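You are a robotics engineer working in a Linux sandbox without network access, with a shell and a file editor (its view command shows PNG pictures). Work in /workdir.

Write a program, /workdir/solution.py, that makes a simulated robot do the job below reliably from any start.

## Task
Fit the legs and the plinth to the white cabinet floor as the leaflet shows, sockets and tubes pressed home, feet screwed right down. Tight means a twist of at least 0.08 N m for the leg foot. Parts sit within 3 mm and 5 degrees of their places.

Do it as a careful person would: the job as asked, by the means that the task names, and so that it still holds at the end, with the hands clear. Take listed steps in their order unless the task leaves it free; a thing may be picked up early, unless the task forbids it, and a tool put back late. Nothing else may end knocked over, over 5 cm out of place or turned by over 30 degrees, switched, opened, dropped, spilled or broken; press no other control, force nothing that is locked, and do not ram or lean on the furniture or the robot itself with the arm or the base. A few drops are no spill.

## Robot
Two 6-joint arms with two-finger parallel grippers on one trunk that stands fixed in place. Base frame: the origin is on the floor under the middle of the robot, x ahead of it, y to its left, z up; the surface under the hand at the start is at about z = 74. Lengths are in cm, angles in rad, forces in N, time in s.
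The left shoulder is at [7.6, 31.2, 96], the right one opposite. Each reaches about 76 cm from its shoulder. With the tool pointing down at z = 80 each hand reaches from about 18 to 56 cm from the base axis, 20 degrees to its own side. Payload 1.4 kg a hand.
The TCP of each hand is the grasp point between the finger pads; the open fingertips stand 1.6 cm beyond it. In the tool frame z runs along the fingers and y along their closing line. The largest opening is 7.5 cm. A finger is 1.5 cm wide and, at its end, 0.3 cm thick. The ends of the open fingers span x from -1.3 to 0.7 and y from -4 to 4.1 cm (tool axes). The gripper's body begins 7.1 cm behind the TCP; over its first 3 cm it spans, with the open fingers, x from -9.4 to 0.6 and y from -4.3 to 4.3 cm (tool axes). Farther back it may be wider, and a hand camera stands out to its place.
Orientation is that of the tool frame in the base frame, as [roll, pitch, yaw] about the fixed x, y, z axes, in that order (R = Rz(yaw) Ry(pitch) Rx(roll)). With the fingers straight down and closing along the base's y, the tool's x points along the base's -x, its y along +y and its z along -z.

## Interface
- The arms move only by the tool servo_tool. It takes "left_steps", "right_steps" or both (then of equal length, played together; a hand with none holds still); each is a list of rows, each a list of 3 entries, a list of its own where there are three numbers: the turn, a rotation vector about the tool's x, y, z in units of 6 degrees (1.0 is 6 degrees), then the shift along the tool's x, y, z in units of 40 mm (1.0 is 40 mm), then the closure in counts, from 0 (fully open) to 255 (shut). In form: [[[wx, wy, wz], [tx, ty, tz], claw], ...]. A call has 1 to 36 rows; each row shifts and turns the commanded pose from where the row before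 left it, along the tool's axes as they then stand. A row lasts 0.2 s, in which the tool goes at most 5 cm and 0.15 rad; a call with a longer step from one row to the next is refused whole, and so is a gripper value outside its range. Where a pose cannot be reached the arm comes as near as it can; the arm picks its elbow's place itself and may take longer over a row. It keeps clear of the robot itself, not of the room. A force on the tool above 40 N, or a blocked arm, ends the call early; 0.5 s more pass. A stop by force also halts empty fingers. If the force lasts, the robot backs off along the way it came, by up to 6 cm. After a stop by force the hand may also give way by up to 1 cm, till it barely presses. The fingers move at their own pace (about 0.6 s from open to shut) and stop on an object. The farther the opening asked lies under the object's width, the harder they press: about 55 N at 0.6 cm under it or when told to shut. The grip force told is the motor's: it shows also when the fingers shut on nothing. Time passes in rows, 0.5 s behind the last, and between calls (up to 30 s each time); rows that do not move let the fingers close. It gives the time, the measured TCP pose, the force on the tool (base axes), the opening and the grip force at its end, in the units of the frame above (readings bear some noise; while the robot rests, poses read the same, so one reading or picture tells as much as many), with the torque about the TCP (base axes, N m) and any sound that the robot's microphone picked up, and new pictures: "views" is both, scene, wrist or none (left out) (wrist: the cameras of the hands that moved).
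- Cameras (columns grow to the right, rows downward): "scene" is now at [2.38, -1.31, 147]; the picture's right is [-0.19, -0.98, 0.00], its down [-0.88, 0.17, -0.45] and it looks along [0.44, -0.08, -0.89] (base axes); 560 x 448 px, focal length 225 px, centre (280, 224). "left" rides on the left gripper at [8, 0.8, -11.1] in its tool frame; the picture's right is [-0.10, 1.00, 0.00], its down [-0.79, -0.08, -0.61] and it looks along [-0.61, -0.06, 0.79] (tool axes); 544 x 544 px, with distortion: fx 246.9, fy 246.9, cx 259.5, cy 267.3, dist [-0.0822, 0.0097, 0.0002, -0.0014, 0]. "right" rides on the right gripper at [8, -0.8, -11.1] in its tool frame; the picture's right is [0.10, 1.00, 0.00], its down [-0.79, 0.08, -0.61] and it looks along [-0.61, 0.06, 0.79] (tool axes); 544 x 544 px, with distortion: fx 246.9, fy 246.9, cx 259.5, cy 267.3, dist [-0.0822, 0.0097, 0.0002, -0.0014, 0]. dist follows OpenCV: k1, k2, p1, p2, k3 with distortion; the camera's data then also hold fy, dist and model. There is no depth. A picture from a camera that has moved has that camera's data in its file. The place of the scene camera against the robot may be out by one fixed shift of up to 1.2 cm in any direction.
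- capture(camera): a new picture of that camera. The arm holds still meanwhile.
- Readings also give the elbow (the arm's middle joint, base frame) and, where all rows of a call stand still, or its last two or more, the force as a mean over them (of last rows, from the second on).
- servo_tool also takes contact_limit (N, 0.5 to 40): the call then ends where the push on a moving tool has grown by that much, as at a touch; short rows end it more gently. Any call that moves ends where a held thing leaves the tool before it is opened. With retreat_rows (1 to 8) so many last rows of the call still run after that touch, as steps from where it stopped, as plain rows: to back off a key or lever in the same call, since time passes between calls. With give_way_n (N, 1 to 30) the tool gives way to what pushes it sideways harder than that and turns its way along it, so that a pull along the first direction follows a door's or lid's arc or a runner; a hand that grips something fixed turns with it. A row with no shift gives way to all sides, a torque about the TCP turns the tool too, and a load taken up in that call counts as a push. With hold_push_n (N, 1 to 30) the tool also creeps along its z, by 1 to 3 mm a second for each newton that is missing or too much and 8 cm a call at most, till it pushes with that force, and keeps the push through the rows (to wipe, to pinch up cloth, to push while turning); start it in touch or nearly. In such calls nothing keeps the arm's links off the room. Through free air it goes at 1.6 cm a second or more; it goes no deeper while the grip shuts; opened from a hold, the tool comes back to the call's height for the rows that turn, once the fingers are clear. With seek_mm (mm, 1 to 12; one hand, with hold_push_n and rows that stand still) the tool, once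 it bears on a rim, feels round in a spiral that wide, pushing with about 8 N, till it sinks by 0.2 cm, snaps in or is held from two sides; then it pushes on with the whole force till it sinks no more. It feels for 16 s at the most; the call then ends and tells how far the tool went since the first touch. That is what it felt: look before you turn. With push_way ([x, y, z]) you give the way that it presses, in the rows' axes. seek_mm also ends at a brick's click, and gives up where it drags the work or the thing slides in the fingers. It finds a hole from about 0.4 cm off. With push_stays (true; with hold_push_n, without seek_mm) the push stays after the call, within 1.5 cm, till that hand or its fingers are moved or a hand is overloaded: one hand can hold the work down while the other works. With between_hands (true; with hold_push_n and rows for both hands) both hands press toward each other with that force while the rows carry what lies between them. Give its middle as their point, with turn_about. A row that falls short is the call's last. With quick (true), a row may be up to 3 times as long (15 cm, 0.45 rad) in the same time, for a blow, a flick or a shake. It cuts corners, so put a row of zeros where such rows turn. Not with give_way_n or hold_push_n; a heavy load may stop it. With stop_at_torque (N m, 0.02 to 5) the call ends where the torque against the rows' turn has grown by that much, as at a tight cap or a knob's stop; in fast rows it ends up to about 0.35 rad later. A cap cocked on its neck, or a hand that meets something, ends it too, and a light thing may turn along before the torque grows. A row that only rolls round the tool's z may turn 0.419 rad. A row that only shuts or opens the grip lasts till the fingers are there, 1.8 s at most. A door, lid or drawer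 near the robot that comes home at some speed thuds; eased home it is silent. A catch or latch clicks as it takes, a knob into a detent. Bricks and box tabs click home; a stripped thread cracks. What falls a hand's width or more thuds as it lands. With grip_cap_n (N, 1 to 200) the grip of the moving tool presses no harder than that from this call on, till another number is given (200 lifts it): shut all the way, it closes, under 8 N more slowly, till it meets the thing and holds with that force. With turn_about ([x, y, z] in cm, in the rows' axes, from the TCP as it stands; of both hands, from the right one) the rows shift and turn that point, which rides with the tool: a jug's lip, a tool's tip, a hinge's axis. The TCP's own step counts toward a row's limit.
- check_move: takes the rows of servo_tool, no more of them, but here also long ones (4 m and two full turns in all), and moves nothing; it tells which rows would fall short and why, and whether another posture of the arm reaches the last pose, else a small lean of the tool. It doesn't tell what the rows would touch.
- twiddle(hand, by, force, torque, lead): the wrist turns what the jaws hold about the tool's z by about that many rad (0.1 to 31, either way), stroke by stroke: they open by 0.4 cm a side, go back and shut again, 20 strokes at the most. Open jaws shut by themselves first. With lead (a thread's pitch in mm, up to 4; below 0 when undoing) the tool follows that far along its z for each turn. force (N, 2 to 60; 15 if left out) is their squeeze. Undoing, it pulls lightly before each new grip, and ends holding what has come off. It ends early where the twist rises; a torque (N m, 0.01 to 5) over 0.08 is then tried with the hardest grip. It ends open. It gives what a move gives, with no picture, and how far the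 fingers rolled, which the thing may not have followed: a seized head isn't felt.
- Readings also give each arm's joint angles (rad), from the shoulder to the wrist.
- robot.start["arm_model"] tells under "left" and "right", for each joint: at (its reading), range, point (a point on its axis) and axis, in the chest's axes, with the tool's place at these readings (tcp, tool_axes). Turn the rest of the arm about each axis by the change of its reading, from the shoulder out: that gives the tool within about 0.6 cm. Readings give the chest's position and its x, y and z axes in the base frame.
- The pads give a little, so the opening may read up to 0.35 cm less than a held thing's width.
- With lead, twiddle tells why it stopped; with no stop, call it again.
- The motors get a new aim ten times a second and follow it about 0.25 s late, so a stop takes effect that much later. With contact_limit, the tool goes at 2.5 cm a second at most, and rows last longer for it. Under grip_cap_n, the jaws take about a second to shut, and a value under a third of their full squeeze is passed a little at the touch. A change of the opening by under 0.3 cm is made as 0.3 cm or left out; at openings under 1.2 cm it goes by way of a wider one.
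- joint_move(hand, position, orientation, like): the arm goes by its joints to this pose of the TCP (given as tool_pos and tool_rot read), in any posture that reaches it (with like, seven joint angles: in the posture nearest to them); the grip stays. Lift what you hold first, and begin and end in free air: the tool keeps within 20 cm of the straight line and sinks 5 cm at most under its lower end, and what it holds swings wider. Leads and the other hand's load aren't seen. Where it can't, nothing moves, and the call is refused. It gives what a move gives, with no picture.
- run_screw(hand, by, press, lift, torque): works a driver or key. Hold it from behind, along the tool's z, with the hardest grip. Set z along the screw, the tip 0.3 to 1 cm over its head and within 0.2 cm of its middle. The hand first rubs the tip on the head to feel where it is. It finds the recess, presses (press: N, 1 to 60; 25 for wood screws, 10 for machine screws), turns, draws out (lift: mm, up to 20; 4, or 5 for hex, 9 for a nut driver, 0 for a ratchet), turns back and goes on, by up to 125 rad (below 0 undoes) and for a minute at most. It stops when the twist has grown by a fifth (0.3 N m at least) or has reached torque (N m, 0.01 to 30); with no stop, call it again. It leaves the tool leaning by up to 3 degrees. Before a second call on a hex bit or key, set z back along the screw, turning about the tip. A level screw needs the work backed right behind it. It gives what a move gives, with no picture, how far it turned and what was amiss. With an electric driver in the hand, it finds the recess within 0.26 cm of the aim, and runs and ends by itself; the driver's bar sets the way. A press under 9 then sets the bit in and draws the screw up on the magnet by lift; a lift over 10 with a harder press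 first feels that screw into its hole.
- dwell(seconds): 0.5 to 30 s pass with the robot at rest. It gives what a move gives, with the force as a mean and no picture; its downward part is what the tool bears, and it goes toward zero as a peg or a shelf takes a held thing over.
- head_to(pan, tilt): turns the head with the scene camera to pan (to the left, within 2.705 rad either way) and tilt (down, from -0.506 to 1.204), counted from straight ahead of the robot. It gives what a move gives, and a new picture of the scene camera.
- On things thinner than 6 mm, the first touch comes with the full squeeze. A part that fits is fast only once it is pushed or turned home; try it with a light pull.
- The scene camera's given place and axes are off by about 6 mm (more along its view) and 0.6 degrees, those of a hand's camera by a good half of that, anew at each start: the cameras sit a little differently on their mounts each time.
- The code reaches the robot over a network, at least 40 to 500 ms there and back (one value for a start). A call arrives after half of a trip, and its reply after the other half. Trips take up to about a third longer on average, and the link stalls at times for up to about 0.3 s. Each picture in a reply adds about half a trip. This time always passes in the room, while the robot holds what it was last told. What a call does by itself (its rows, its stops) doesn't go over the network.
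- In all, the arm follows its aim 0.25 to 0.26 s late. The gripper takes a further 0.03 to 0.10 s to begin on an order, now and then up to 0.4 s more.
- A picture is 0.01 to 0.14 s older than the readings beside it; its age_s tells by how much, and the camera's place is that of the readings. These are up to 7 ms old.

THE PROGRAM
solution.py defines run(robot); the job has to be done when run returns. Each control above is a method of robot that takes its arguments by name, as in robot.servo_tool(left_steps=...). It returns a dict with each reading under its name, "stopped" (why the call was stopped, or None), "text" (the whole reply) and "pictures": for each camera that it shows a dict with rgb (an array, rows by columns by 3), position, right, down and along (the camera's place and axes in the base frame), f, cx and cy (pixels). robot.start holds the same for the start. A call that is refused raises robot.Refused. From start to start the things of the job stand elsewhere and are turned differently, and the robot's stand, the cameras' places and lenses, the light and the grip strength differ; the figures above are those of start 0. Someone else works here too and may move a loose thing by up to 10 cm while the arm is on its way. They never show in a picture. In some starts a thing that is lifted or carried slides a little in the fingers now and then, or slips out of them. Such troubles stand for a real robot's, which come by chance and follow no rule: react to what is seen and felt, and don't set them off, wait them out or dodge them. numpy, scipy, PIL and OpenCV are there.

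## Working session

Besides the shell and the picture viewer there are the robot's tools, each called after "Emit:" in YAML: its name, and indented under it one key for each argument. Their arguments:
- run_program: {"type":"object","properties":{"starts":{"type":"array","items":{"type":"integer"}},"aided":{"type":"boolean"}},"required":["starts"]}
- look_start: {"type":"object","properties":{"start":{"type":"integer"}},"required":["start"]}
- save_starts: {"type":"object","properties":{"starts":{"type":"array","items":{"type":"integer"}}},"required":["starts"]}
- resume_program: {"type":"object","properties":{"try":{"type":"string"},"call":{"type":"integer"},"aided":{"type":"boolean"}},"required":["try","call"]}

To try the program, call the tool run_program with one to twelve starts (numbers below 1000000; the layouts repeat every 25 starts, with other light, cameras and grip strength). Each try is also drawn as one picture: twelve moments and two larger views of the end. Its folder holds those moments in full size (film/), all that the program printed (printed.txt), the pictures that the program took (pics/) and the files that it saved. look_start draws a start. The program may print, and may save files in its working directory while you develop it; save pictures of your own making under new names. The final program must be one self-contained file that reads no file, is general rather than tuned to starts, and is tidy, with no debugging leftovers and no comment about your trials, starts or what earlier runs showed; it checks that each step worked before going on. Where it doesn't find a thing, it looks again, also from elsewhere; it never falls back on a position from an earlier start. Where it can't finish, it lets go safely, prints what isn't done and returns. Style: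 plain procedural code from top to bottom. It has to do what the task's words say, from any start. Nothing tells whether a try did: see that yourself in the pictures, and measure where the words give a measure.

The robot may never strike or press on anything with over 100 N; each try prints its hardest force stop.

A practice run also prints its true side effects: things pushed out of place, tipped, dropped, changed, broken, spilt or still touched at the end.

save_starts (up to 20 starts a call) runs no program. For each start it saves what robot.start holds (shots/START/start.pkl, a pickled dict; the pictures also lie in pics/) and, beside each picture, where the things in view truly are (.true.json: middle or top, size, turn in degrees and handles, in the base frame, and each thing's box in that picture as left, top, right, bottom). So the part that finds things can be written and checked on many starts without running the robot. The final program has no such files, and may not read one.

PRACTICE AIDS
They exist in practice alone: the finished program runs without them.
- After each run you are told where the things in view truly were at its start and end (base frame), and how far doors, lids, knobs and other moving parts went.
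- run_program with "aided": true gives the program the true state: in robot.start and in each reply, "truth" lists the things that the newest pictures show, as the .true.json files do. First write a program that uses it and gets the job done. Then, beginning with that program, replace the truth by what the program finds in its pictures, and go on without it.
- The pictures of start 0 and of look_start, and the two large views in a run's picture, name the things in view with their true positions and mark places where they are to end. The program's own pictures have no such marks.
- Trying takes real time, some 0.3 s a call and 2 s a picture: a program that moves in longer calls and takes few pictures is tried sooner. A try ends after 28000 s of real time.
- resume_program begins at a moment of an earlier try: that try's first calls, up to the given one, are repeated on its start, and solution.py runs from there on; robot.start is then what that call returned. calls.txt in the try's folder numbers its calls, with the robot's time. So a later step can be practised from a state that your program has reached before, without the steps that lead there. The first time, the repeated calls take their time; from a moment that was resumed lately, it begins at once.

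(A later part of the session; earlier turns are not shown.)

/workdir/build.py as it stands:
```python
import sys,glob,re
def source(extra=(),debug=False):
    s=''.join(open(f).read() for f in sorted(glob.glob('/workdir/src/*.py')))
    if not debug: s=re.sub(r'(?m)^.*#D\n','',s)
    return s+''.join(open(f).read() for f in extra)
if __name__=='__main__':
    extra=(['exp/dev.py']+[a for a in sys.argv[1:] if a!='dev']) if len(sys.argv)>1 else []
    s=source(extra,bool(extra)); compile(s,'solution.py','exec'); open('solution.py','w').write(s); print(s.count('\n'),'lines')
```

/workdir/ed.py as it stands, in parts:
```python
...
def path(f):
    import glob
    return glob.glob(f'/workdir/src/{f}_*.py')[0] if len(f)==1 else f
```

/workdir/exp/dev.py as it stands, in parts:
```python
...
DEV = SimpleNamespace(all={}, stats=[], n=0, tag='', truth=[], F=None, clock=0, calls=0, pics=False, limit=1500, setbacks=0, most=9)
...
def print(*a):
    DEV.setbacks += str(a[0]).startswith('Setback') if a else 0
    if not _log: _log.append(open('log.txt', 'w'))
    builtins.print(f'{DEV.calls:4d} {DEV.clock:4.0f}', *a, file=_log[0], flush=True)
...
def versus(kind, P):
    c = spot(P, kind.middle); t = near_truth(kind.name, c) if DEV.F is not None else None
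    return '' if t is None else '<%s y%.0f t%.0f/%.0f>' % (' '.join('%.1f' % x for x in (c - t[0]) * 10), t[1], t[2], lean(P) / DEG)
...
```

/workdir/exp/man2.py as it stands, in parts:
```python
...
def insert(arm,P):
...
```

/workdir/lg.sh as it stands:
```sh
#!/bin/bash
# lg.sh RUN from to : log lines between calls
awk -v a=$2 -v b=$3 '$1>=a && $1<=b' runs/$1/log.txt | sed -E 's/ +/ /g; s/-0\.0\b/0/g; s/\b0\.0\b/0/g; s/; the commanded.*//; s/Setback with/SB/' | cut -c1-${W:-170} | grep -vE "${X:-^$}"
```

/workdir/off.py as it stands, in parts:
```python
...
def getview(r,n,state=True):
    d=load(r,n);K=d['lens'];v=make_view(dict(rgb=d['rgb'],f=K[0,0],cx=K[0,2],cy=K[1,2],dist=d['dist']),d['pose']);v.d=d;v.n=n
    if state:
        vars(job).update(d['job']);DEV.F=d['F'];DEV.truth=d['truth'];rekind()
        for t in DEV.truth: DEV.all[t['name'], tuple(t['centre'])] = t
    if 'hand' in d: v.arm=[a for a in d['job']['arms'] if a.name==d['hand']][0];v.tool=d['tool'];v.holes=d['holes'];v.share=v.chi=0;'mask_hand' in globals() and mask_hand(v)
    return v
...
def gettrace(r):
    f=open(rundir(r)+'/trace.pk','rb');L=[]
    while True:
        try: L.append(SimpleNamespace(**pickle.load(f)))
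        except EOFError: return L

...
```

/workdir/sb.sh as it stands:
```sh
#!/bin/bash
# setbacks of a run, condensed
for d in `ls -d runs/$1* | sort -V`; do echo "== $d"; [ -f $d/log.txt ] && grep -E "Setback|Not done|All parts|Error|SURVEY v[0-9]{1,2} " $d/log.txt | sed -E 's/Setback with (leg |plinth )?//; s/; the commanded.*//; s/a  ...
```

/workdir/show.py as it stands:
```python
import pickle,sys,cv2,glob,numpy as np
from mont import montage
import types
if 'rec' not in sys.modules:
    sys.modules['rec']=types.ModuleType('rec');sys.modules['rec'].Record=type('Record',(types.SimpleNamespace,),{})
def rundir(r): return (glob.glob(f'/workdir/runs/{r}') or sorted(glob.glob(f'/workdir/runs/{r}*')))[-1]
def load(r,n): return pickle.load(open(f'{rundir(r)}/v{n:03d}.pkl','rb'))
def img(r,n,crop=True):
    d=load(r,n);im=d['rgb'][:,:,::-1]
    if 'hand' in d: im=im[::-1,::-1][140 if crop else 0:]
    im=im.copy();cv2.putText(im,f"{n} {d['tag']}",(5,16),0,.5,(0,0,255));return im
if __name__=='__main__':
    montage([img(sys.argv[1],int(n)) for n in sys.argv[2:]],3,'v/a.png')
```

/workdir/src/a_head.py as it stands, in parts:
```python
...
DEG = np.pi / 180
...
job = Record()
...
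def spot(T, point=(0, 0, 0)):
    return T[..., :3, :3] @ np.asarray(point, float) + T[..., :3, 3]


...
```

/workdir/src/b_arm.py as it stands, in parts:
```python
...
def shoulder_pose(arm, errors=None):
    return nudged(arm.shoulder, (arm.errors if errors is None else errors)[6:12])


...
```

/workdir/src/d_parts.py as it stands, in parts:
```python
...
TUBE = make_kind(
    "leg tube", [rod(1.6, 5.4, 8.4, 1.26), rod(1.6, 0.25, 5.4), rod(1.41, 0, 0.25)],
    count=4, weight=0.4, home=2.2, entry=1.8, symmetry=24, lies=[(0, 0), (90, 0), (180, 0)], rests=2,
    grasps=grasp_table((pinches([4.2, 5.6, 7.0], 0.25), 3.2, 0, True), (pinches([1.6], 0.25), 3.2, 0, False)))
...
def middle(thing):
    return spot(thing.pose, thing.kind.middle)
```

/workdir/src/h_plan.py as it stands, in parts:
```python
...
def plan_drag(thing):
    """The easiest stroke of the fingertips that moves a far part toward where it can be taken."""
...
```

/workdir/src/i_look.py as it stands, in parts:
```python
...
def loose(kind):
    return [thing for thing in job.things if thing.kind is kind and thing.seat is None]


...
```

Emit:
run_program:
  starts: [32,57,50,51,52,53,60,66,68,72]
  aided: true

```text
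start 32: the program ran to its end; ended at 1239 s after 422 calls; force stops 0; side effects: none; picture: runs/034_start32/film.png
truly, at the start (base frame, cm): plinth clip middle [55.3, -69.0, 75.7], turned 0.0 degrees; plinth clip middle [74.2, -49.5, 75.7], turned -155.0 degrees; plinth board middle [54.0, -55.6, 78.9], turned -180.0 degrees; leg socket middle [38.0, 13.6, 75.6], turned 56.0 degrees; leg tube middle [74.5, 10.4, 75.6], turned -141.0 degrees; leg foot middle [61.0, -42.5, 75.7], turned 86.0 degrees; leg socket middle [45.7, 30.8, 75.6], turned -40.0 degrees; leg tube middle [63.6, 10.8, 75.6], turned 154.0 degrees; leg foot middle [38.3, -33.3, 75.7], turned -8.0 degrees; leg socket middle [48.1, 9.1, 75.6], turned -107.0 degrees; leg tube middle [80.6, 20.4, 75.6], turned 112.0 degrees; leg foot middle [36.5, -17.1, 75.7], turned -10.0 degrees; leg socket middle [47.2, 20.3, 75.6], turned -93.0 degrees; leg tube middle [56.5, 29.7, 75.6], turned 178.0 degrees; leg foot middle [36.1, -47.5, 75.7], turned -141.0 degrees; cabinet floor middle [54.5, -14.0, 74.9], turned -90.0 degrees
truly, at the end (base frame, cm): plinth clip middle [55.3, -69.0, 75.7], turned 0.0 degrees; plinth clip middle [74.2, -49.5, 75.7], turned -155.0 degrees; plinth board middle [54.0, -55.6, 78.9], turned -180.0 degrees; leg socket middle [59.7, -24.5, 76.4], turned 0.0 degrees; leg tube middle [46.0, -24.5, 80.4], turned -138.0 degrees; leg foot middle [61.0, -42.5, 75.7], turned 86.0 degrees; leg socket middle [46.0, -3.5, 76.5], turned -180.0 degrees; leg tube middle [59.7, -24.5, 80.4], turned 129.0 degrees; leg foot middle [38.3, -33.3, 75.7], turned -8.0 degrees; leg socket middle [59.7, -3.5, 76.5], turned -90.0 degrees; leg tube middle [80.6, 20.4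, 75.6], turned 112.0 degrees; leg foot middle [36.5, -17.1, 75.7], turned -10.0 degrees; leg socket middle [46.0, -24.5, 76.4], turned -180.0 degrees; leg tube middle [59.7, -3.5, 80.4], turned 126.0 degrees; leg foot middle [36.1, -47.5, 75.7], turned -141.0 degrees

start 57: the program ran to its end; ended at 1250 s after 408 calls; force stops 0; side effects: none; picture: runs/034_start57/film.png
truly, at the start (base frame, cm): plinth clip middle [55.3, -69.0, 75.7], turned 0.0 degrees; plinth clip middle [74.2, -49.5, 75.7], turned -155.0 degrees; plinth board middle [54.0, -55.6, 78.9], turned -180.0 degrees; leg socket middle [38.0, 13.6, 75.6], turned 56.0 degrees; leg tube middle [74.5, 10.4, 75.6], turned -141.0 degrees; leg foot middle [61.0, -42.5, 75.7], turned 86.0 degrees; leg socket middle [45.7, 30.8, 75.6], turned -40.0 degrees; leg tube middle [63.6, 10.8, 75.6], turned 154.0 degrees; leg foot middle [38.3, -33.3, 75.7], turned -8.0 degrees; leg socket middle [48.1, 9.1, 75.6], turned -107.0 degrees; leg tube middle [80.6, 20.4, 75.6], turned 112.0 degrees; leg foot middle [36.5, -17.1, 75.7], turned -10.0 degrees; leg socket middle [47.2, 20.3, 75.6], turned -93.0 degrees; leg foot middle [36.1, -47.5, 75.7], turned -141.0 degrees; cabinet floor middle [54.5, -14.0, 74.9], turned -90.0 degrees
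truly, at the end (base frame, cm): plinth clip middle [55.3, -69.0, 75.7], turned 0.0 degrees; plinth clip middle [74.2, -49.5, 75.7], turned -155.0 degrees; plinth board middle [54.0, -55.6, 78.9], turned -180.0 degrees; leg socket middle [59.6, -24.5, 76.5], turned 0.0 degrees; leg tube middle [45.9, -24.5, 80.4], turned -160.0 degrees; leg foot middle [61.0, -42.5, 75.7], turned 86.0 degrees; leg socket middle [45.9, -3.4, 76.4], turned 180.0 degrees; leg tube middle [59.7, -3.5, 80.4], turned 145.0 degrees; leg foot middle [38.3, -33.3, 75.7], turned -8.0 degrees; leg socket middle [59.7, -3.5, 76.5], turned -90.0 degrees; leg tube middle [80.6, 20.4, 75.6], turned 112.0 degrees; leg foot middle [36.5, -17.1, 75.7], turned -10.0 degrees; leg socket middle [45.9, -24.4, 76.4], turned 180.0 degrees; leg tube middle [59.6, -24.4, 80.4], turned 130.0 degrees; leg foot middle [36.1, -47.5, 75.7], turned -141.0 degrees

start 50: the program ran to its end; ended at 2258 s after 744 calls; force stops 0; side effects: none; picture: runs/034_start50/film.png
truly, at the start (base frame, cm): plinth clip middle [67.3, -37.7, 75.7], turned -117.0 degrees; plinth clip middle [34.7, -61.4, 75.7], turned -113.0 degrees; plinth board middle [49.0, -55.6, 78.9], turned -180.0 degrees; leg socket middle [41.7, 8.3, 75.6], turned 178.0 degrees; leg tube middle [70.8, 8.7, 75.6], turned 13.0 degrees; leg foot middle [72.2, -48.5, 75.7], turned 37.0 degrees; leg socket middle [34.6, 26.9, 75.6], turned 19.0 degrees; leg tube middle [67.5, 18.6, 75.6], turned -112.0 degrees; leg foot middle [56.1, -46.9, 75.7], turned 102.0 degrees; leg socket middle [51.9, 7.0, 75.6], turned -13.0 degrees; leg tube middle [55.0, 23.0, 75.6], turned -106.0 degrees; leg foot middle [29.0, -32.9, 75.7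], turned -47.0 degrees; leg socket middle [44.9, 24.3, 75.6], turned 9.0 degrees; leg tube middle [54.9, 40.8, 75.6], turned 173.0 degrees; leg foot middle [56.0, -35.0, 75.7], turned 52.0 degrees; cabinet floor middle [49.5, -14.0, 74.9], turned -90.0 degrees
truly, at the end (base frame, cm): plinth clip middle [55.4, -3.6, 79.7], turned -90.0 degrees; plinth clip middle [55.4, -24.6, 79.7], turned -90.0 degrees; plinth board middle [58.6, -14.0, 80.7], turned -90.0 degrees; leg socket middle [54.6, -24.5, 76.4], turned 180.0 degrees; leg tube middle [41.0, -24.5, 80.4], turned -115.0 degrees; leg foot middle [41.0, -3.5, 84.2], turned 25.0 degrees; leg socket middle [41.0, -3.5, 76.5], turned 0.0 degrees; leg tube middle [41.0, -3.5, 80.4], turned -69.0 degrees; leg foot middle [41.0, -24.5, 84.2], turned 90.0 degrees; leg socket middle [40.9, -24.5, 76.5], turned -90.0 degrees; leg tube middle [54.6, -24.5, 80.4], turned -116.0 degrees; leg foot middle [54.6, -24.5, 84.1], turned -156.0 degrees; leg socket middle [54.6, -3.5, 76.5], turned -90.0 degrees; leg tube middle [54.6, -3.5, 80.4], turned 135.0 degrees; leg foot middle [54.6, -3.5, 84.2], turned 62.0 degrees

start 51: the program ran to its end; ended at 1772 s after 627 calls; force stops 0; side effects: none; picture: runs/034_start51/film.png
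truly, at the start (base frame, cm): plinth clip middle [26.3, -24.5, 75.7], turned 168.0 degrees; plinth clip middle [62.9, -19.6, 75.7], turned 139.0 degrees; plinth board middle [44.0, -40.6, 78.9], turned -180.0 degrees; leg socket middle [34.1, 27.4, 75.6], turned -88.0 degrees; leg tube middle [57.1, 24.6, 75.6], turned 61.0 degrees; leg foot middle [52.3, -27.6, 75.7], turned 95.0 degrees; leg socket middle [33.7, 36.8, 75.6], turned -104.0 degrees; leg tube middle [59.0, 29.6, 75.6], turned 27.0 degrees; leg foot middle [43.5, -51.1, 75.7], turned -95.0 degrees; leg socket middle [45.2, 22.4, 75.6], turned 109.0 degrees; leg tube middle [50.8, 38.2, 75.6], turned 94.0 degrees; leg foot middle [27.0, -14.1, 75.7], turned 9.0 degrees; leg socket middle [42.7, 35.8, 75.6], turned 163.0 degrees; leg tube middle [59.5, 41.7, 75.6], turned 76.0 degrees; leg foot middle [46.3, -26.0, 75.7], turned -154.0 degrees; cabinet floor middle [44.5, 1.0, 74.9], turned -90.0 degrees
truly, at the end (base frame, cm): plinth clip middle [50.4, 11.5, 79.7], turned -90.0 degrees; plinth clip middle [50.4, -9.5, 79.7], turned -90.0 degrees; plinth board middle [53.6, 1.0, 80.7], turned -90.0 degrees; leg socket middle [36.0, 11.5, 76.5], turned -90.0 degrees; leg tube middle [36.0, -9.5, 80.4], turned -153.0 degrees; leg foot middle [49.7, -9.5, 84.1], turned 28.0 degrees; leg socket middle [49.7, 11.5, 76.5], turned -180.0 degrees; leg tube middle [49.7, -9.5, 80.4], turned 85.0 degrees; leg foot middle [49.6, 11.5, 84.2], turned -54.0 degrees; leg socket middle [49.7, -9.5, 76.4], turned 0.0 degrees; leg tube middle [49.7, 11.5, 80.4], turned -135.0 degrees; leg foot middle [36.0, -9.5, 84.2], turned 13.0 degrees; leg socket middle [36.0, -9.5, 76.5], turned 90.0 degrees; leg tube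 middle [35.9, 11.5, 80.4], turned -135.0 degrees; leg foot middle [35.9, 11.5, 84.2], turned -163.0 degrees; white swatch middle [32.0, -91.0, 74.9], turned -86.0 degrees

start 52: the program ran to its end; ended at 2131 s after 642 calls; force stops 0; side effects: none; picture: runs/034_start52/film.png
truly, at the start (base frame, cm): plinth clip middle [68.7, -12.0, 75.7], turned -175.0 degrees; plinth clip middle [66.3, -35.9, 75.7], turned -105.0 degrees; plinth board middle [49.0, -45.6, 78.9], turned -180.0 degrees; leg socket middle [34.6, 23.5, 75.6], turned -11.0 degrees; leg tube middle [53.9, 21.8, 75.6], turned 87.0 degrees; leg foot middle [49.1, -53.1, 75.7], turned 129.0 degrees; leg socket middle [46.4, 38.5, 75.6], turned 142.0 degrees; leg tube middle [66.4, 23.5, 75.6], turned 41.0 degrees; leg foot middle [56.6, -26.5, 75.7], turned -152.0 degrees; leg socket middle [46.9, 16.3, 75.6], turned -14.0 degrees; leg tube middle [60.6, 32.2, 75.6], turned 134.0 degrees; leg foot middle [28.9, -33.8, 75.7], turned 60.0 degrees; leg socket middle [43.3, 28.1, 75.6], turned 3.0 degrees; leg tube middle [65.5, 46.1, 75.6], turned 40.0 degrees; leg foot middle [53.3, -39.3, 75.7], turned -98.0 degrees; cabinet floor middle [49.5, -4.0, 74.9], turned -90.0 degrees
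truly, at the end (base frame, cm): plinth clip middle [55.4, 6.5, 79.7], turned -91.0 degrees; plinth clip middle [55.3, -14.5, 79.8], turned -91.0 degrees; plinth board middle [58.5, -4.1, 80.7], turned -90.0 degrees; leg socket middle [54.6, -14.5, 76.5], turned -90.0 degrees; leg tube middle [54.6, -14.5, 80.5], turned -169.0 degrees; leg foot middle [54.7, 6.5, 84.1], turned 163.0 degrees; leg socket middle [54.7, 6.5, 76.4], turned 180.0 degrees; leg tube middle [41.0, -14.5, 80.4], turned -164.0 degrees; leg foot middle [40.9, 6.5, 84.2], turned -119.0 degrees; leg socket middle [41.0, -14.5, 76.5], turned 0.0 degrees; leg tube middle [40.9, 6.5, 80.4], turned 169.0 degrees; leg foot middle [41.0, -14.5, 84.2], turned 60.0 degrees; leg socket middle [41.0, 6.5, 76.5], turned 0.0 degrees; leg tube middle [54.7, 6.5, 80.4], turned 90.0 degrees; leg foot middle [54.5, -14.4, 84.2], turned 94.0 degrees

start 53: the program ran to its end; ended at 2094 s after 777 calls; force stops 0; side effects: none; picture: runs/034_start53/film.png
truly, at the start (base frame, cm): plinth clip middle [54.0, -37.7, 75.7], turned 24.0 degrees; plinth clip middle [61.5, -47.1, 75.7], turned -69.0 degrees; plinth board middle [44.0, -55.6, 78.9], turned -180.0 degrees; leg socket middle [30.3, 10.0, 75.6], turned 58.0 degrees; leg tube middle [62.8, 10.0, 75.6], turned 45.0 degrees; leg foot middle [48.5, -47.2, 75.7], turned -168.0 degrees; leg socket middle [30.4, 19.7, 75.6], turned -94.0 degrees; leg tube middle [54.0, 9.6, 75.6], turned -73.0 degrees; leg foot middle [26.7, -41.8, 75.7], turned -33.0 degrees; leg socket middle [45.6, 13.5, 75.6], turned 176.0 degrees; leg tube middle [57.0, 19.7, 75.6], turned 150.0 degrees; leg foot middle [26.9, -35.1, 75.7], turned 170.0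 degrees; leg socket middle [41.1, 24.2, 75.6], turned 96.0 degrees; leg tube middle [43.7, 35.2, 75.6], turned -57.0 degrees; cabinet floor middle [44.5, -14.0, 74.9], turned -90.0 degrees
truly, at the end (base frame, cm): plinth clip middle [50.3, -24.5, 79.7], turned -90.0 degrees; plinth clip middle [50.4, -3.5, 79.8], turned -90.0 degrees; plinth board middle [53.5, -14.0, 80.7], turned -90.0 degrees; leg socket middle [49.6, -24.5, 76.4], turned 0.0 degrees; leg tube middle [49.6, -3.5, 80.4], turned -150.0 degrees; leg foot middle [49.6, -24.5, 84.1], turned -87.0 degrees; leg socket middle [35.9, -24.5, 76.5], turned -90.0 degrees; leg tube middle [35.9, -3.5, 80.4], turned 49.0 degrees; leg foot middle [35.9, -3.5, 84.1], turned -165.0 degrees; leg socket middle [35.9, -3.5, 76.4], turned 180.0 degrees; leg tube middle [35.9, -24.5, 80.4], turned -135.0 degrees; leg foot middle [35.9, -24.5, 84.2], turned -178.0 degrees; leg socket middle [49.6, -3.5, 76.5], turned 0.0 degrees; leg tube middle [49.6, -24.5, 80.4], turned 135.0 degrees; leg foot middle [49.6, -3.5, 84.2], turned -38.0 degrees

start 60: the program ran to its end; ended at 1898 s after 629 calls; force stops 0; side effects: none; picture: runs/034_start60/film.png
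truly, at the start (base frame, cm): plinth clip middle [44.0, -47.9, 75.7], turned -18.0 degrees; plinth clip middle [47.7, -33.3, 75.7], turned -8.0 degrees; plinth board middle [39.0, -40.6, 78.9], turned -180.0 degrees; leg socket middle [31.0, 22.8, 75.6], turned -96.0 degrees; leg tube middle [54.5, 25.9, 75.6], turned -113.0 degrees; leg foot middle [28.1, -49.6, 75.7], turned -59.0 degrees; leg socket middle [31.8, 37.1, 75.6], turned -142.0 degrees; leg tube middle [47.8, 24.5, 78.2], turned -80.0 degrees; leg foot middle [62.9, -16.0, 75.7], turned 160.0 degrees; leg socket middle [39.7, 23.7, 75.6], turned -67.0 degrees; leg tube middle [63.2, 41.0, 75.6], turned 159.0 degrees; leg foot middle [50.6, -24.9, 75.7], turned 115.0 degrees; leg socket middle [48.0, 37.4, 75.6], turned 138.0 degrees; leg tube middle [54.2, 51.8, 75.6], turned -155.0 degrees; leg foot middle [21.4, -10.7, 75.7], turned -75.0 degrees; cabinet floor middle [39.5, 1.0, 74.9], turned -90.0 degrees
truly, at the end (base frame, cm): plinth clip middle [45.3, 11.5, 79.7], turned -90.0 degrees; plinth clip middle [45.3, -9.5, 79.7], turned -90.0 degrees; plinth board middle [48.5, 1.0, 80.7], turned -90.0 degrees; leg socket middle [44.7, 11.5, 76.5], turned -90.0 degrees; leg tube middle [44.7, 11.5, 80.4], turned -119.0 degrees; leg foot middle [31.0, -9.6, 84.2], turned -67.0 degrees; leg socket middle [31.0, -9.5, 76.5], turned -180.0 degrees; leg tube middle [44.7, -9.5, 80.4], turned -133.0 degrees; leg foot middle [44.7, 11.5, 84.2], turned -162.0 degrees; leg socket middle [31.0, 11.5, 76.5], turned -90.0 degrees; leg tube middle [31.0, 11.5, 80.4], turned -36.0 degrees; leg foot middle [44.7, -9.5, 84.1], turned -174.0 degrees; leg socket middle [44.7, -9.5, 76.4], turned 0.0 degrees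; leg tube middle [31.0, -9.6, 80.4], turned -67.0 degrees; leg foot middle [31.0, 11.5, 84.2], turned -61.0 degrees; white swatch middle [27.0, -91.0, 74.9], turned -86.0 degrees

start 66: the program ran to its end; ended at 2520 s after 820 calls; force stops 0; side effects: none; picture: runs/034_start66/film.png
truly, at the start (base frame, cm): plinth clip middle [57.7, -36.9, 75.7], turned 148.0 degrees; plinth clip middle [77.2, -39.4, 75.7], turned -82.0 degrees; plinth board middle [54.0, -55.6, 78.9], turned -180.0 degrees; leg socket middle [42.4, 10.3, 75.6], turned 149.0 degrees; leg tube middle [69.7, 7.6, 75.6], turned -18.0 degrees; leg foot middle [50.4, -38.6, 76.5], turned -90.0 degrees; leg socket middle [40.5, 22.5, 75.6], turned -159.0 degrees; leg tube middle [72.3, 21.2, 75.6], turned 78.0 degrees; leg foot middle [36.0, -12.4, 75.7], turned -106.0 degrees; leg socket middle [57.6, 6.9, 75.6], turned -120.0 degrees; leg tube middle [54.7, 19.5, 75.6], turned -167.0 degrees; leg foot middle [36.5, -35.5, 75.7], turned -171.0 degrees; leg socket middle [49.4, 27.5, 75.6], turned 176.0 degrees; leg tube middle [55.8, 32.4, 75.6], turned 113.0 degrees; leg foot middle [56.0, -48.1, 75.7], turned 108.0 degrees
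truly, at the end (base frame, cm): plinth clip middle [60.4, -24.5, 79.7], turned -90.0 degrees; plinth clip middle [60.3, -3.6, 79.7], turned -90.0 degrees; plinth board middle [63.5, -14.1, 80.7], turned -90.0 degrees; leg socket middle [59.7, -24.5, 76.4], turned 90.0 degrees; leg tube middle [46.0, -24.5, 80.4], turned -113.0 degrees; leg foot middle [46.0, -3.5, 84.1], turned 101.0 degrees; leg socket middle [46.0, -24.5, 76.5], turned 180.0 degrees; leg tube middle [46.0, -3.5, 80.4], turned -173.0 degrees; leg foot middle [59.7, -3.5, 84.2], turned -73.0 degrees; leg socket middle [46.0, -3.5, 76.4], turned -90.0 degrees; leg tube middle [59.7, -3.5, 80.4], turned 126.0 degrees; leg foot middle [46.0, -24.5, 84.2], turned 91.0 degrees; leg socket middle [59.7, -3.5, 76.5], turned 90.0 degrees; leg tube middle [59.7, -24.5, 80.4], turned 127.0 degrees; leg foot middle [59.7, -24.5, 84.1], turned 100.0 degrees

start 68: the program ran to its end; ended at 2014 s after 742 calls; force stops 0; side effects: none; picture: runs/034_start68/film.png
truly, at the start (base frame, cm): plinth clip middle [31.6, -7.7, 75.7], turned 80.0 degrees; plinth clip middle [70.2, -33.7, 75.7], turned -145.0 degrees; plinth board middle [49.0, -40.6, 78.9], turned -180.0 degrees; leg socket middle [37.6, 25.8, 75.6], turned 21.0 degrees; leg tube middle [55.5, 21.4, 75.6], turned 115.0 degrees; leg foot middle [58.3, -23.3, 75.7], turned -155.0 degrees; leg socket middle [36.9, 38.8, 75.6], turned 39.0 degrees; leg tube middle [61.9, 29.1, 75.6], turned -173.0 degrees; leg foot middle [70.8, -22.2, 75.7], turned 10.0 degrees; leg socket middle [46.9, 28.0, 75.6], turned -93.0 degrees; leg tube middle [50.5, 43.6, 75.6], turned 163.0 degrees; leg foot middle [31.2, -15.4, 75.7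], turned -20.0 degrees; leg socket middle [48.2, 36.1, 75.6], turned -90.0 degrees; leg tube middle [65.2, 50.9, 75.6], turned 55.0 degrees; leg foot middle [31.3, -34.3, 75.7], turned -84.0 degrees; cabinet floor middle [49.5, 1.0, 74.9], turned -90.0 degrees
truly, at the end (base frame, cm): plinth clip middle [55.3, -9.5, 79.7], turned -90.0 degrees; plinth clip middle [55.4, 11.5, 79.7], turned -90.0 degrees; plinth board middle [58.5, 0.9, 80.7], turned -91.0 degrees; leg socket middle [41.0, 11.5, 76.5], turned 0.0 degrees; leg tube middle [41.0, -9.5, 80.4], turned -83.0 degrees; leg foot middle [54.7, -9.5, 84.2], turned -118.0 degrees; leg socket middle [41.0, -9.5, 76.5], turned -90.0 degrees; leg tube middle [41.0, 11.5, 80.4], turned 179.0 degrees; leg foot middle [41.0, 11.5, 84.2], turned 2.0 degrees; leg socket middle [54.7, -9.5, 76.5], turned 180.0 degrees; leg tube middle [54.7, -9.5, 80.4], turned 117.0 degrees; leg foot middle [54.7, 11.5, 84.1], turned 59.0 degrees; leg socket middle [54.7, 11.5, 76.4], turned -90.0 degrees; leg tube middle [54.7, 11.5, 80.4], turned 101.0 degrees; leg foot middle [41.0, -9.5, 84.2], turned -96.0 degrees; white swatch middle [37.0, -91.0, 74.9], turned -86.0 degrees

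start 72: the program ran to its end; ended at 1970 s after 690 calls; force stops 0; side effects: none; picture: runs/034_start72/film.png
truly, at the start (base frame, cm): plinth clip middle [57.5, -34.3, 75.7], turned 15.0 degrees; plinth clip middle [58.5, -15.8, 75.7], turned -173.0 degrees; plinth board middle [39.0, -55.6, 78.9], turned -180.0 degrees; leg socket middle [25.9, 13.8, 75.6], turned -156.0 degrees; leg tube middle [62.3, 0.9, 75.6], turned 161.0 degrees; leg foot middle [40.3, -39.2, 75.7], turned -75.0 degrees; leg socket middle [25.1, 26.4, 75.6], turned -143.0 degrees; leg tube middle [48.0, 9.8, 75.6], turned 54.0 degrees; leg socket middle [35.7, 10.3, 75.6], turned -63.0 degrees; leg tube middle [49.8, 20.9, 75.6], turned -56.0 degrees; leg foot middle [21.7, -31.4, 75.7], turned -67.0 degrees; leg socket middle [35.3, 24.7, 75.6], turned -79.0 degrees; leg tube middle [45.6, 32.4, 75.6], turned 24.0 degrees; leg foot middle [27.6, -46.4, 76.5], turned -90.0 degrees; cabinet floor middle [39.5, -14.0, 74.9], turned -90.0 degrees
truly, at the end (base frame, cm): plinth clip middle [45.3, -24.5, 79.7], turned -90.0 degrees; plinth clip middle [45.3, -3.5, 79.7], turned -90.0 degrees; plinth board middle [48.5, -14.1, 80.7], turned -90.0 degrees; leg socket middle [31.0, -24.5, 76.5], turned 0.0 degrees; leg tube middle [31.0, -3.5, 80.4], turned -98.0 degrees; leg foot middle [31.0, -3.5, 84.2], turned -85.0 degrees; leg socket middle [30.9, -3.5, 76.5], turned -180.0 degrees; leg tube middle [44.7, -24.5, 80.4], turned -105.0 degrees; leg foot middle [44.7, -24.5, 84.1], turned -127.0 degrees; leg socket middle [44.7, -24.5, 76.4], turned -90.0 degrees; leg tube middle [31.0, -24.5, 80.4], turned 74.0 degrees; leg foot middle [44.6, -3.5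, 84.1], turned -90.0 degrees; leg socket middle [44.6, -3.5, 76.4], turned -180.0 degrees; leg tube middle [44.6, -3.5, 80.4], turned -150.0 degrees; leg foot middle [31.0, -24.5, 84.1], turned -90.0 degrees
```

```bash
cd /workdir && cp -r src src_bak12 && ./sb.sh 034 | grep -av SURVEY | cut -c1-170; grep -a "heard\|sound" runs/034*/log.txt runs/033*/log.txt | cut -c1-120; grep -a " back v" runs/034*/log.txt | cut -c10-170
```

```text
== runs/034_start32
 3 333 946 tube 4: there is no leg tube that can be taken
 7 362 1043 tube 4: there is no leg tube that can be taken
 if DEV.calls > DEV.limit or DEV.setbacks > DEV.most: raise RuntimeError('dev limit')
 RuntimeError: dev limit
== runs/034_start50
 66 239 socket 2: the leg socket is not where it was
 199 600 tube 2: the leg tube has not gone home
 3 662 2003 board 1: there is no plinth board that can be taken
 680 2057 board 1: the plinth board is not where it was
 744 2258 All parts are fitted.
== runs/034_start51
 627 1772 All parts are fitted.
== runs/034_start52
 642 2131 All parts are fitted.
== runs/034_start53
 215 560 tube 3: a move was stopped in row 6 (right hand): the held thing left the tool
 331 818 tube 4: the leg tube does not sit on its seat
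 777 2094 All parts are fitted.
== runs/034_start57
 3 317 944 tube 4: there is no leg tube that can be taken
 3 346 1038 tube 4: there is no leg tube that can be taken
 4 377 1143 tube 4: there is no leg tube that can be taken
 if DEV.calls > DEV.limit or DEV.setbacks > DEV.most: raise RuntimeError('dev limit')
 RuntimeError: dev limit
== runs/034_start60
 629 1898 All parts are fitted.
== runs/034_start66
 117 384 socket 4: the fingers missed the leg socket
 240 723 tube 3: the leg tube does not sit on its seat
 820 2520 All parts are fitted.
== runs/034_start68
 162 418 tube 1: the leg tube has not gone home
 742 2014 All parts are fitted.
== runs/034_start72
 62 216 socket 2: the leg socket is not where it was
 164 455 tube 2: a move was stopped in row 6 (left hand): the held thing left the tool
 253 674 tube 4: a move was stopped in row 6 (left hand): the held thing left the tool
 690 1970 All parts are fitted.
start50/log.txt: 743 2249     back v154 0.79 cal 0.79 [-14.  -1.  26.] [2.7 -0.1 -0.9 | 0.0 -0.5 -0.1] <1.3 -0.1 -0.8 y-90 t0/0>
start50/log.txt: 743 2249     back v155 0.82 cal 0.79 [-24.  -1.  25.] [2.5 -0.2 -0.8 | 0.0 -0.3 -0.1] <1.2 -0.2 -0.7 y-90 t0/0>
start51/log.txt: 626 1767     back v129 0.79 cal 0.77 [-9.  2. 26.] [2.7 -0.0 -1.0 | 0.1 -0.2 -0.1] <1.5 -0.1 -0.9 y-90 t0/0>
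start51/log.txt: 626 1767     back v130 0.79 cal 0.84 [-17.   3.  30.] [3.2 -0.1 -1.1 | 0.1 -0.4 -0.1] <1.9 -0.2 -1.1 y-90 t0/0>
start52/log.txt: 641 2124     back v139 0.71 cal 0.73 [-8.  4. 25.] [2.6 -1.3 -1.3 | 0.2 -0.6 -0.2] <2.1 -0.5 -1.3 y-90 t0/1>
start52/log.txt: 641 2124     back v140 0.76 cal 0.72 [-20.   0.  24.] [2.4 -1.5 -1.0 | 0.2 -0.5 -0.2] <2.0 -0.6 -1.0 y-90 t0/0>
start53/log.txt: 776 2090     back v151 0.79 cal 0.76 [-9.  2. 25.] [3.0 -0.9 -1.2 | 0.1 -0.8 -0.1] <2.3 -1.0 -1.2 y-90 t0/1>
start53/log.txt: 776 2090     back v152 0.80 cal 0.74 [-20.  -2.  28.] [3.0 -0.3 -0.9 | 0.1 -0.7 -0.1] <2.4 -0.3 -0.8 y-90 t0/1>
start60/log.txt: 628 1892     back v130 0.64 cal 0.61 [-6. -4. 25.] [1.3 0.6 -1.3 | 0.3 -0.3 -0.0] <1.1 0.4 -1.3 y-90 t0/0>
start60/log.txt: 628 1892     back v131 0.66 cal 0.75 [-17.   0.  30.] [0.9 0.3 -1.2 | 0.3 -0.1 -0.0] <0.8 0.0 -1.2 y-90 t0/0>
start66/log.txt: 819 2514     back v176 0.71 cal 0.81 [-8.  3. 33.] [1.7 -1.3 -1.3 | 0.0 -0.5 0.6] <1.3 -0.3 -1.3 y-90 t0/0>
start66/log.txt: 819 2514     back v177 0.79 cal 0.69 [-18.  -3.  27.] [2.3 -1.0 -1.1 | 0.0 -0.4 0.6] <1.9 0.1 -1.1 y-90 t0/0>
start68/log.txt: 741 2007     back v145 0.78 cal 0.78 [-9.  1. 28.] [2.0 -0.5 -1.3 | 0.1 -0.6 -0.5] <1.5 0.3 -1.2 y-91 t0/1>
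start68/log.txt: 741 2007     back v146 0.80 cal 0.77 [-17.  -4.  29.] [2.0 -0.4 -0.9 | 0.1 -0.7 -0.5] <1.4 0.4 -0.9 y-91 t0/1>
start72/log.txt: 689 1963     back v146 0.77 cal 0.77 [-4. -2. 26.] [2.0 -0.6 -1.3 | 0.0 -0.5 0.0] <1.5 0.3 -1.2 y-90 t0/0>
start72/log.txt: 689 1963     back v147 0.72 cal 0.77 [-3.  5. 25.] [2.2 -0.6 -1.7 | 0.0 -0.5 0.0] <1.8 0.3 -1.6 y-90 t0/0>
```

```bash
cd /workdir && python3 - <<'EOF'
import sys; sys.argv=['x']
from off import *
F=np.array([49.5,-4,74]); last={}
for t in gettrace('034_start52'):
    for o in t.truth or []:
        c=np.array(o['centre'])-F
        if norm(c[:2]-[5.2,-10.5])<1.2 and c[2]<11:
            k=(tuple(c.round(1)),o['tilt'])
            if last.get(o['name'])!=k and t.call>300: print(t.call,o['name'],c.round(1),o['tilt'],o['yaw'],t.by[-4:-1])
            last[o['name']]=k
EOF
W=150 ./lg.sh 034_start52 620 642 | tail -14; W=170 ./lg.sh 034_start50 655 700 | tail -20; grep -a SURVEY runs/034_start50/log.txt | cut -c1-150
```

```text
303 leg tube [  5.2 -10.5   6.4] 0 -169.0 ['fit_part', 'screw_down', 'set_fingers']
304 plinth clip [  5.8 -10.5   5.7] 0 -90.0 ['fit_part', 'screw_down', 'follow']
304 leg socket [  5.1 -10.4   2.5] 0 -90.0 ['fit_part', 'screw_down', 'follow']
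304 leg tube [  5.1 -10.5   6.4] 0 -169.0 ['fit_part', 'screw_down', 'follow']
309 plinth clip [  5.8 -10.4   5.7] 0 -90.0 ['fit_part', 'screw_down', 'follow']
309 leg tube [  5.2 -10.5   6.4] 0 -169.0 ['fit_part', 'screw_down', 'follow']
313 plinth clip [  5.7 -10.4   5.7] 0 -90.0 ['fit_part', 'screw_down', 'set_fingers']
313 leg tube [  5.1 -10.5   6.4] 0 -169.0 ['fit_part', 'screw_down', 'set_fingers']
319 leg foot [  5.1 -10.5  10.9] 0 -105.0 ['fit_part', 'screw_down', 'follow']
323 leg foot [  5.2 -10.5  10.9] 0 -105.0 ['fit_part', 'screw_down', 'set_fingers']
324 plinth clip [  5.8 -10.4   5.7] 0 -90.0 ['fit_part', 'screw_down', 'follow']
324 leg tube [  5.2 -10.5   6.4] 0 -169.0 ['fit_part', 'screw_down', 'follow']
324 leg foot [  5.2 -10.5  10.8] 0 115.0 ['fit_part', 'screw_down', 'follow']
328 plinth clip [  5.7 -10.4   5.7] 0 -90.0 ['fit_part', 'screw_down', 'set_fingers']
328 leg tube [  5.1 -10.4   6.4] 0 -169.0 ['fit_part', 'screw_down', 'set_fingers']
328 leg foot [  5.1 -10.5  10.8] 0 115.0 ['fit_part', 'screw_down', 'set_fingers']
329 leg foot [  5.1 -10.4  10.7] 0 -25.0 ['fit_part', 'screw_down', 'follow']
333 plinth clip [  5.8 -10.4   5.7] 0 -90.0 ['fit_part', 'screw_down', 'set_fingers']
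333 leg tube [  5.2 -10.4   6.4] 0 -169.0 ['fit_part', 'screw_down', 'set_fingers']
333 leg foot [  5.2 -10.4  10.7] 0 -25.0 ['fit_part', 'screw_down', 'set_fingers']
334 leg tube [  5.1 -10.4   6.4] 0 -169.0 ['fit_part', 'screw_down', 'follow']
334 leg foot [  5.2 -10.4  10.5] 0 -165.0 ['fit_part', 'screw_down', 'follow']
335 leg tube [  5.2 -10.4   6.4] 0 -169.0 ['fit_part', 'screw_down', 'set_fingers']
338 leg socket [  5.2 -10.4   2.5] 0 -90.0 ['fit_part', 'screw_down', 'set_fingers']
339 leg foot [  5.2 -10.4  10.4] 0 55.0 ['fit_part', 'screw_down', 'follow']
344 leg foot [  5.2 -10.5  10.3] 0 -85.0 ['fit_part', 'screw_down', 'follow']
345 leg foot [  5.2 -10.4  10.3] 0 -85.0 ['fit_part', 'screw_down', 'set_fingers']
348 plinth clip [  5.9 -10.5   5.7] 0 -92.0 ['fit_part', 'screw_down', 'set_fingers']
349 leg foot [  5.2 -10.5  10.2] 0 135.0 ['fit_part', 'screw_down', 'follow']
350 leg foot [  5.2 -10.4  10.2] 0 135.0 ['fit_part', 'screw_down', 'set_fingers']
354 plinth clip [  5.8 -10.4   5.8] 1 -92.0 ['fit_part', 'screw_down', 'follow']
354 leg socket [  5.1 -10.4   2.5] 1 -90.0 ['fit_part', 'screw_down', 'follow']
354 leg tube [  5.  -10.4   6.5] 1 -169.0 ['fit_part', 'screw_down', 'follow']
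354 leg foot [  5.  -10.4  10.2] 1 94.0 ['fit_part', 'screw_down', 'follow']
358 leg tube [  5.1 -10.4   6.5] 1 -169.0 ['fit_part', 'screw_down', 'set_fingers']
419 leg socket [  5.1 -10.5   2.5] 1 -90.0 ['fit_part', 'screw_down', 'set_fingers']
429 plinth clip [  5.8 -10.5   5.8] 1 -92.0 ['fit_part', 'screw_down', 'set_fingers']
471 plinth clip [  5.8 -10.4   5.8] 1 -92.0 ['set_foot', 'feel_in', 'push']
490 plinth clip [  5.8 -10.5   5.8] 1 -92.0 ['fit_part', 'screw_down', 'follow']
510 leg tube [  5.1 -10.5   6.5] 1 -169.0 ['fit_part', 'screw_down', 'follow']
629 plinth clip [  5.7 -10.5   5.8] 1 -90.0 ['hang_plinth', 'hook_on', 'bear']
630 plinth clip [  5.7 -10.5   5.7] 1 -90.0 ['hang_plinth', 'hook_on', 'bear']
632 plinth clip [  5.8 -10.5   5.7] 1 -92.0 ['hang_plinth', 'let_down', 'bear']
634 plinth clip [  5.8 -10.5   5.8] 1 -91.0 ['fit_part', 'fit_plinth', 'hang_plinth']
 627 2082 bear [9.75 0. 6.85] [-1.1 0.9 -2.8 | 0.8 0 -0.1] [1.72, 1.84] [5.3, -5.6]
 627 2082 see v132 0.57 [0.1 1.2 0.7 | 0.2 -0.3 0.2] seat [11.0 2.1 48.4 | 1.0 -2.3 0.1] <1.1 1.2 -0.5 y-90 t2/2>
 628 2086 bear [9.25 0. 5.65] [1.0 2.3 -0.7 | 0.1 -0.6 0.1] [1.72, 1.84] [4.2, -5.0]
 629 2088 bear [8.15 0. 5.45] [3.6 -1.3 0.5 | 0.3 -0.8 -0.1] [1.72, 1.8] [5.4, -5.8]
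 630 2091 bear [8.15 0. 3.15] [4.6 0.5 2.4 | -0.1 -1.1 0.1] [1.72, 1.84] [4.6, -6.0]
 630 2091 see v134 0.56 [-0.9 0.5 -0.1 | -0.1 0 -0.2] seat [-0.3 1.0 15.9 | -0.2 -3.1 -0.1] <0.1 2.1 0.1 y-90 t3/3>
 631 2094 bear [8.55 0. 2.6 ] [-0.7 -1.4 -0.2 | -0.1 -0.1 0] [1.72, 1.8] [5.8, 0.8]
 632 2096 bear [8.55 0. 1.2 ] [1.5 0.1 5.7 | 0.3 -0.4 -0.1] [1.72, 1.8] [2.9, -6.7]
 632 2096 see v136 0.53 [-0.3 1.0 0.1 | -0.4 0 0.3] seat [1.2 1.1 -0.1 | -0.1 -0.4 0.1] <-0.2 3.2 -0.1 y-90 t0/0>
 635 2104 see v138 0.63 [0 -2.5 -0.3 | 0.3 0.1 -0.3] seat [1.2 -1.3 -0.4 | 0.2 -0.3 -0.2] <0.9 -0.5 -0.4 y-90 t0/0>
 635 2104 clear by 1 [0.45 1.29]
 641 2124 back v139 0.71 cal 0.73 [-8. 4. 25.] [2.6 -1.3 -1.3 | 0.2 -0.6 -0.2] <2.1 -0.5 -1.3 y-90 t0/1>
 641 2124 back v140 0.76 cal 0.72 [-20. 0. 24.] [2.4 -1.5 -1.0 | 0.2 -0.5 -0.2] <2.0 -0.6 -1.0 y-90 t0/0>
 642 2131 All parts are fitted.
 656 1988 v123 shut [-0.4 -0.5 1.2 4.7 11.5 end [-5.8 7.3 -4.3 | 0.7 0.8 2.0] 4.68 0.36 190 z 8.46 0.81 <-0.2 -0.1 -0.4 y25 t0/0>
 661 2001 v124 shut [-1.0 0.6 0.8 4.73 7.5 end [-4.4 4.9 -2.6 | 0.7 0.7 1.9] 4.7 0.37 50 z 8.44 0.80 <-0.1 -0.2 -0.6 y25 t0/0>
 662 2003 SB plinth board 1: there is no plinth board that can be taken
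 664 2007 SB plinth board 1: there is no plinth board that can be taken
 666 2010 SB plinth board 1: there is no plinth board that can be taken
 677 2046 take plinth board [ -0. -43. 5.] right slant 20 moves 1 cost 7
 680 2057 close v128 0.32 cover 0.51 cal 0 0.83 1 [-2.9 10.4 0 | 0 0 3.5] <0.6 -3.6 0 y180 t0/0>
 680 2057 SB plinth board 1: the plinth board is not where it was
 690 2082 take plinth board [ -1. -42. 5.] right slant 30 moves 1 cost 8
 692 2086 close v132 0.48 cover 0.58 cal 0 0.85 0 [6.2 0.9 0 | 0 0 0.9] <5.4 0.9 0 y180 t0/0>
 694 2092 short [-0.7 -0.2 3.0 | 0 0.4 -0.2]
 696 2095 shut 1.46 [1.1 -0.8 0.8 | 0 -0.4 0.1]
 699 2105 in hand v133 cal 0 0.87 2 0.89 0.81 0.92 ('[-0.1 0 0 | 0 0.5 -0.2]', '<0.5 4.4 0.2 y-90 t0/1>')
 699 2105 hover slant 31 v133 q [ 0.27 0.63 -0.16 0.97 0.55 -1.28]
  42  180 SURVEY v18 [4, 4, 2, 4, 1] mouth [1.35 2.86 1.92 3.33] [('blo', -8.0, -28.0), ('lea', 25.0, -5.0), ('rac', 7.0, -68.0)] [-21.97 -66.61]
  75  270 SURVEY v25 [3, 4, 2, 4, 1] mouth [1.35 2.86 1.92 3.33] [('blo', -8.0, -28.0), ('lea', 25.0, -5.0), ('rac', 7.0, -68.0)] [-21.97 -66.61]
```

```bash
cd /workdir; W=170 ./lg.sh 034_start52 45 72 | tail -12;  W=170 ./lg.sh 034_start52 290 366 | tail -8; grep -a "stroke" runs/034_start52/log.txt; python3 - <<'EOF'
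import sys; sys.argv=['x']
from off import *
for t in gettrace('034_start52'):
    if 348<=t.call<=360: print(t.call,t.force,t.moment,t.grip,t.opening,t.by[-3:-1],[l for l in t.text.split('\n') if 'heard' in l or 'sound' in l])
EOF
```

```text
 47 197 in hand v19 cal 3 0.96 4 0.69 0.70 0.70 ('[0.5 -0.5 -0.6 | 0.3 0.1 0.2]', '<1.1 -0.6 -0.1 y-90 t0/0>')
 47 197 hover slant 35 v19 q [ 0.41 0.78 -0.1 0.46 -0.47 0.87]
 50 204 land [0. 0.] [-0.5 -1.5] [3.0 -0.8 -3.9 | 0.2 -0.9 -0.1] 
 51 206 21N [2.8 0.2 -0.9 | -0.1 0.2 0.1] snap 19.7 4.0
 54 212 SET leg socket 0 fast True v20 0.78 [1.1 -0.6 -0.8 | -0.3 0.5 -0.2] <0 0 -0.3 y-90 t1/0>
 54 212 take leg socket [-3. 42. 2.] left slant 20 moves 1 cost 10
 57 226 close v21 0.71 cover 0.93 cal 0 0.95 0 [1.7 -0.8 0 | 0 0 -0.2] <0.7 -1.8 -0.8 y142 t0/0>
 60 234 shut 4.0 [-0.6 0 0.5 | 0.1 0 0.1]
 63 242 in hand v22 cal 3 0.90 0 0.72 0.72 0.72 ('[0.3 0.1 -0.4 | 0 -0.2 -1.6]', '<0.2 -1.1 -0.3 y178 t0/0>')
 63 242 hover slant 20 v22 q [-0.47 1.05 -0.63 0.81 0. 0.08]
 66 250 land [0. 0.] [0.1 1.7] [2.0 2.0 1.0 | -0.1 -0.3 0.3] 
 70 258 land [0. 0.] [-1.2 0.5] [0.8 0.4 1.5 | 0 -0.2 0] 
 337 1064 v69 shut [0.8 0.3 1.4 4.72 6.4 end [0.5 -0.8 -0.5 | 0 -0.2 0] 4.72 0.05 140 z 8.82 0.76 <0.2 -1.3 0.2 y-165 t0/0>
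 342 1083 v70 shut [0.8 0.3 1.5 4.6 12.1 end [1.0 -0.4 -0.1 | 0 0.2 -0.2] 4.6 0.08 140 z 8.71 0.78 <0.3 -1.3 0.1 y55 t0/0>
 347 1102 v71 shut [0.8 -1.0 2.2 4.72 7.2 end [0.2 0.8 0.4 | 0.2 0 0.2] 4.72 0.09 140 z 8.59 0.80 <0.2 -1.2 -0.1 y-85 t0/0>
 352 1121 v72 shut [0.6 0.2 0.2 | 4.72 7.2 end [0.3 -0.3 -1.8 | 0.1 -0.1 0] 4.72 0.11 140 z 8.48 0.76 <0.1 -1.2 -0.2 y135 t0/0>
 357 1137 v73 shut [0.4 0 1.3 | 4.64 10.2 end [5.3 -7.5 -1.3 | -1.2 -0.5 1.0] 4.64 0.48 137 z 8.40 0.78 <1.2 -0.9 -1.0 y94 t1/1>
 362 1150 v74 shut [3.8 0.3 3.1 4.72 13.3 end [-0.2 -0.8 -0.5 | -0.6 0.7 1.9] 4.68 0.53 50 z 8.41 0.82 <1.3 -0.8 -0.9 y94 t1/1>
 363 1153 take leg foot [ -0. -49. 2.] right slant 40 moves 1 cost 8
 365 1161 close v75 0.66 cover 0.91 cal 0 0.88 3 [-1.5 -1.6 0 | -0.5 0 -0.1] <0.5 -2.4 0 y129 t0/0>
 297  913   stroke right slant 30 span 140
 377 1193   stroke left slant 35 span 110
 474 1510   stroke right slant 0 span 190
 539 1744   stroke left slant 5 span 190
348 [-9.3, -0.1, 0.0] [-0.07, -0.11, -0.07] 7.2 4.72 ['screw_down', 'set_fingers'] []
349 [-12.3, -5.9, 2.3] [0.07, 0.01, 0.11] 6.8 4.72 ['screw_down', 'follow'] []
350 [2.2, 1.4, 0.9] [-0.02, 0.0, 0.04] 0.1 6.52 ['screw_down', 'set_fingers'] []
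352 [-16.3, -1.1, -1.1] [-0.08, -0.09, -0.11] 0.1 6.52 ['screw_down', 'follow'] []
353 [-8.8, 1.1, 0.4] [-0.04, -0.08, -0.07] 10.2 4.64 ['screw_down', 'set_fingers'] []
354 [-7.9, -8.2, 1.4] [0.16, -0.03, 0.48] 10.6 4.64 ['screw_down', 'follow'] []
355 [-7.7, -4.2, 0.1] [-0.09, -0.07, 0.05] 0.2 6.52 ['screw_down', 'set_fingers'] []
357 [4.8, 2.5, -2.0] [-0.02, 0.0, -0.14] 0.0 6.52 ['screw_down', 'follow'] []
358 [5.7, 2.0, 0.0] [0.0, -0.14, -0.13] 13.3 4.72 ['screw_down', 'set_fingers'] []
359 [-11.6, -8.6, 2.4] [0.11, -0.04, 0.53] 11.9 4.68 ['screw_down', 'follow'] []
360 [-2.5, -1.9, 1.6] [0.0, 0.0, 0.09] 0.0 6.48 ['screw_down', 'set_fingers'] []
```

```bash
cd /workdir && cat > /tmp/t.py <<'EOF'
import sys; sys.argv=['x']; sys.path.insert(0,'/workdir')
import off
from off import *
for r in ['034_start32','034_start57']:
    n=len(glob.glob(rundir(r)+'/v*.pkl'))-1
    v=getview(r,n); arm=job.arms[0]
    print([(t.kind.name,middle(t).round(1).tolist()) for t in loose(TUBE)+job.bench[4:]], (arm.errors[:6]/DEG).round(1), spot(shoulder_pose(arm)))
    far=loose(TUBE)[0]; print(versus(TUBE,far.pose), norm((middle(far)-spot(shoulder_pose(arm)))[:2]))
    DEV.pics=True; off.print=builtins.print
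    p=plan_drag(far); print(p.cost)
    for k in range(len(job.bench)):
        b=job.bench; job.bench=b[:k]+b[k+1:]; DEV.pics=False; print(b[k].kind.name,plan_drag(far).cost); job.bench=b
EOF
python3 /tmp/t.py
```

```text
[('leg tube', [26.2, 34.4, 1.6]), ('block', [-8.0, -28.2, 1.5]), ('leaflet', [30.0, -9.4, 14.2]), ('rack', [-0.2, -42.1, 1.2])] [ 0.1  0.2 -0.5 -3.8 -0.5 -4.9] [-50.26  44.55  21.95]
<1.0 -0.0 -0.0 y112 t90/90> 77.13231296955293
    4.3 False [-6.9  1. ] 3 inf 0 20 0
    0.0 False [-1.2 -1.6] 19 inf 0 20 0
    4.3 False [-4.2  0.6] 12 inf 0 20 0
    0.0 False [-0.9 -0.8] 20 inf 0 20 0
    0.0 True [-2.8 -1.1] 18 inf 0 20 0
    0.0 True [-2.  -0.8] 21 inf 0 20 0
    0.0 True [-1.4 -0.6] 24 inf 0 20 0
    0.0 True [-0.9 -0.4] 26 inf 0 20 0
    0.0 True [-0.6 -0.2] 27 inf 0 20 0
inf
table 17.773133288964154
cabinet floor inf
floor's stops inf
robot's trunk inf
block inf
leaflet inf
rack inf
[('leg tube', [26.2, 34.4, 1.6]), ('block', [-8.2, -28.6, 1.5]), ('leaflet', [30.0, -9.4, 14.2]), ('rack', [-0.4, -42.3, 1.2])] [ 0.2  0.3 -0.5 -3.9 -0.5 -5.1] [-50.39  44.39  22.05]
<1.0 -0.0 -0.0 y112 t90/90> 77.23602756029975
    4.3 False [-6.9  1.1] 4 inf 0 20 0
    0.0 False [-1.2 -1.5] 20 inf 0 20 0
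    4.3 False [-4.1  0.7] 13 inf 0 20 0
    0.0 False [-0.9 -0.8] 21 inf 0 20 0
    0.0 True [-2.8 -1.1] 19 inf 0 20 0
    0.0 True [-2.  -0.8] 21 inf 0 20 0
    0.0 True [-1.4 -0.6] 24 inf 0 20 0
    0.0 True [-0.9 -0.4] 26 inf 0 20 0
    0.0 True [-0.6 -0.2] 28 inf 0 20 0
inf
table 18.50151912852311
cabinet floor inf
floor's stops inf
robot's trunk inf
block inf
leaflet inf
rack inf
```

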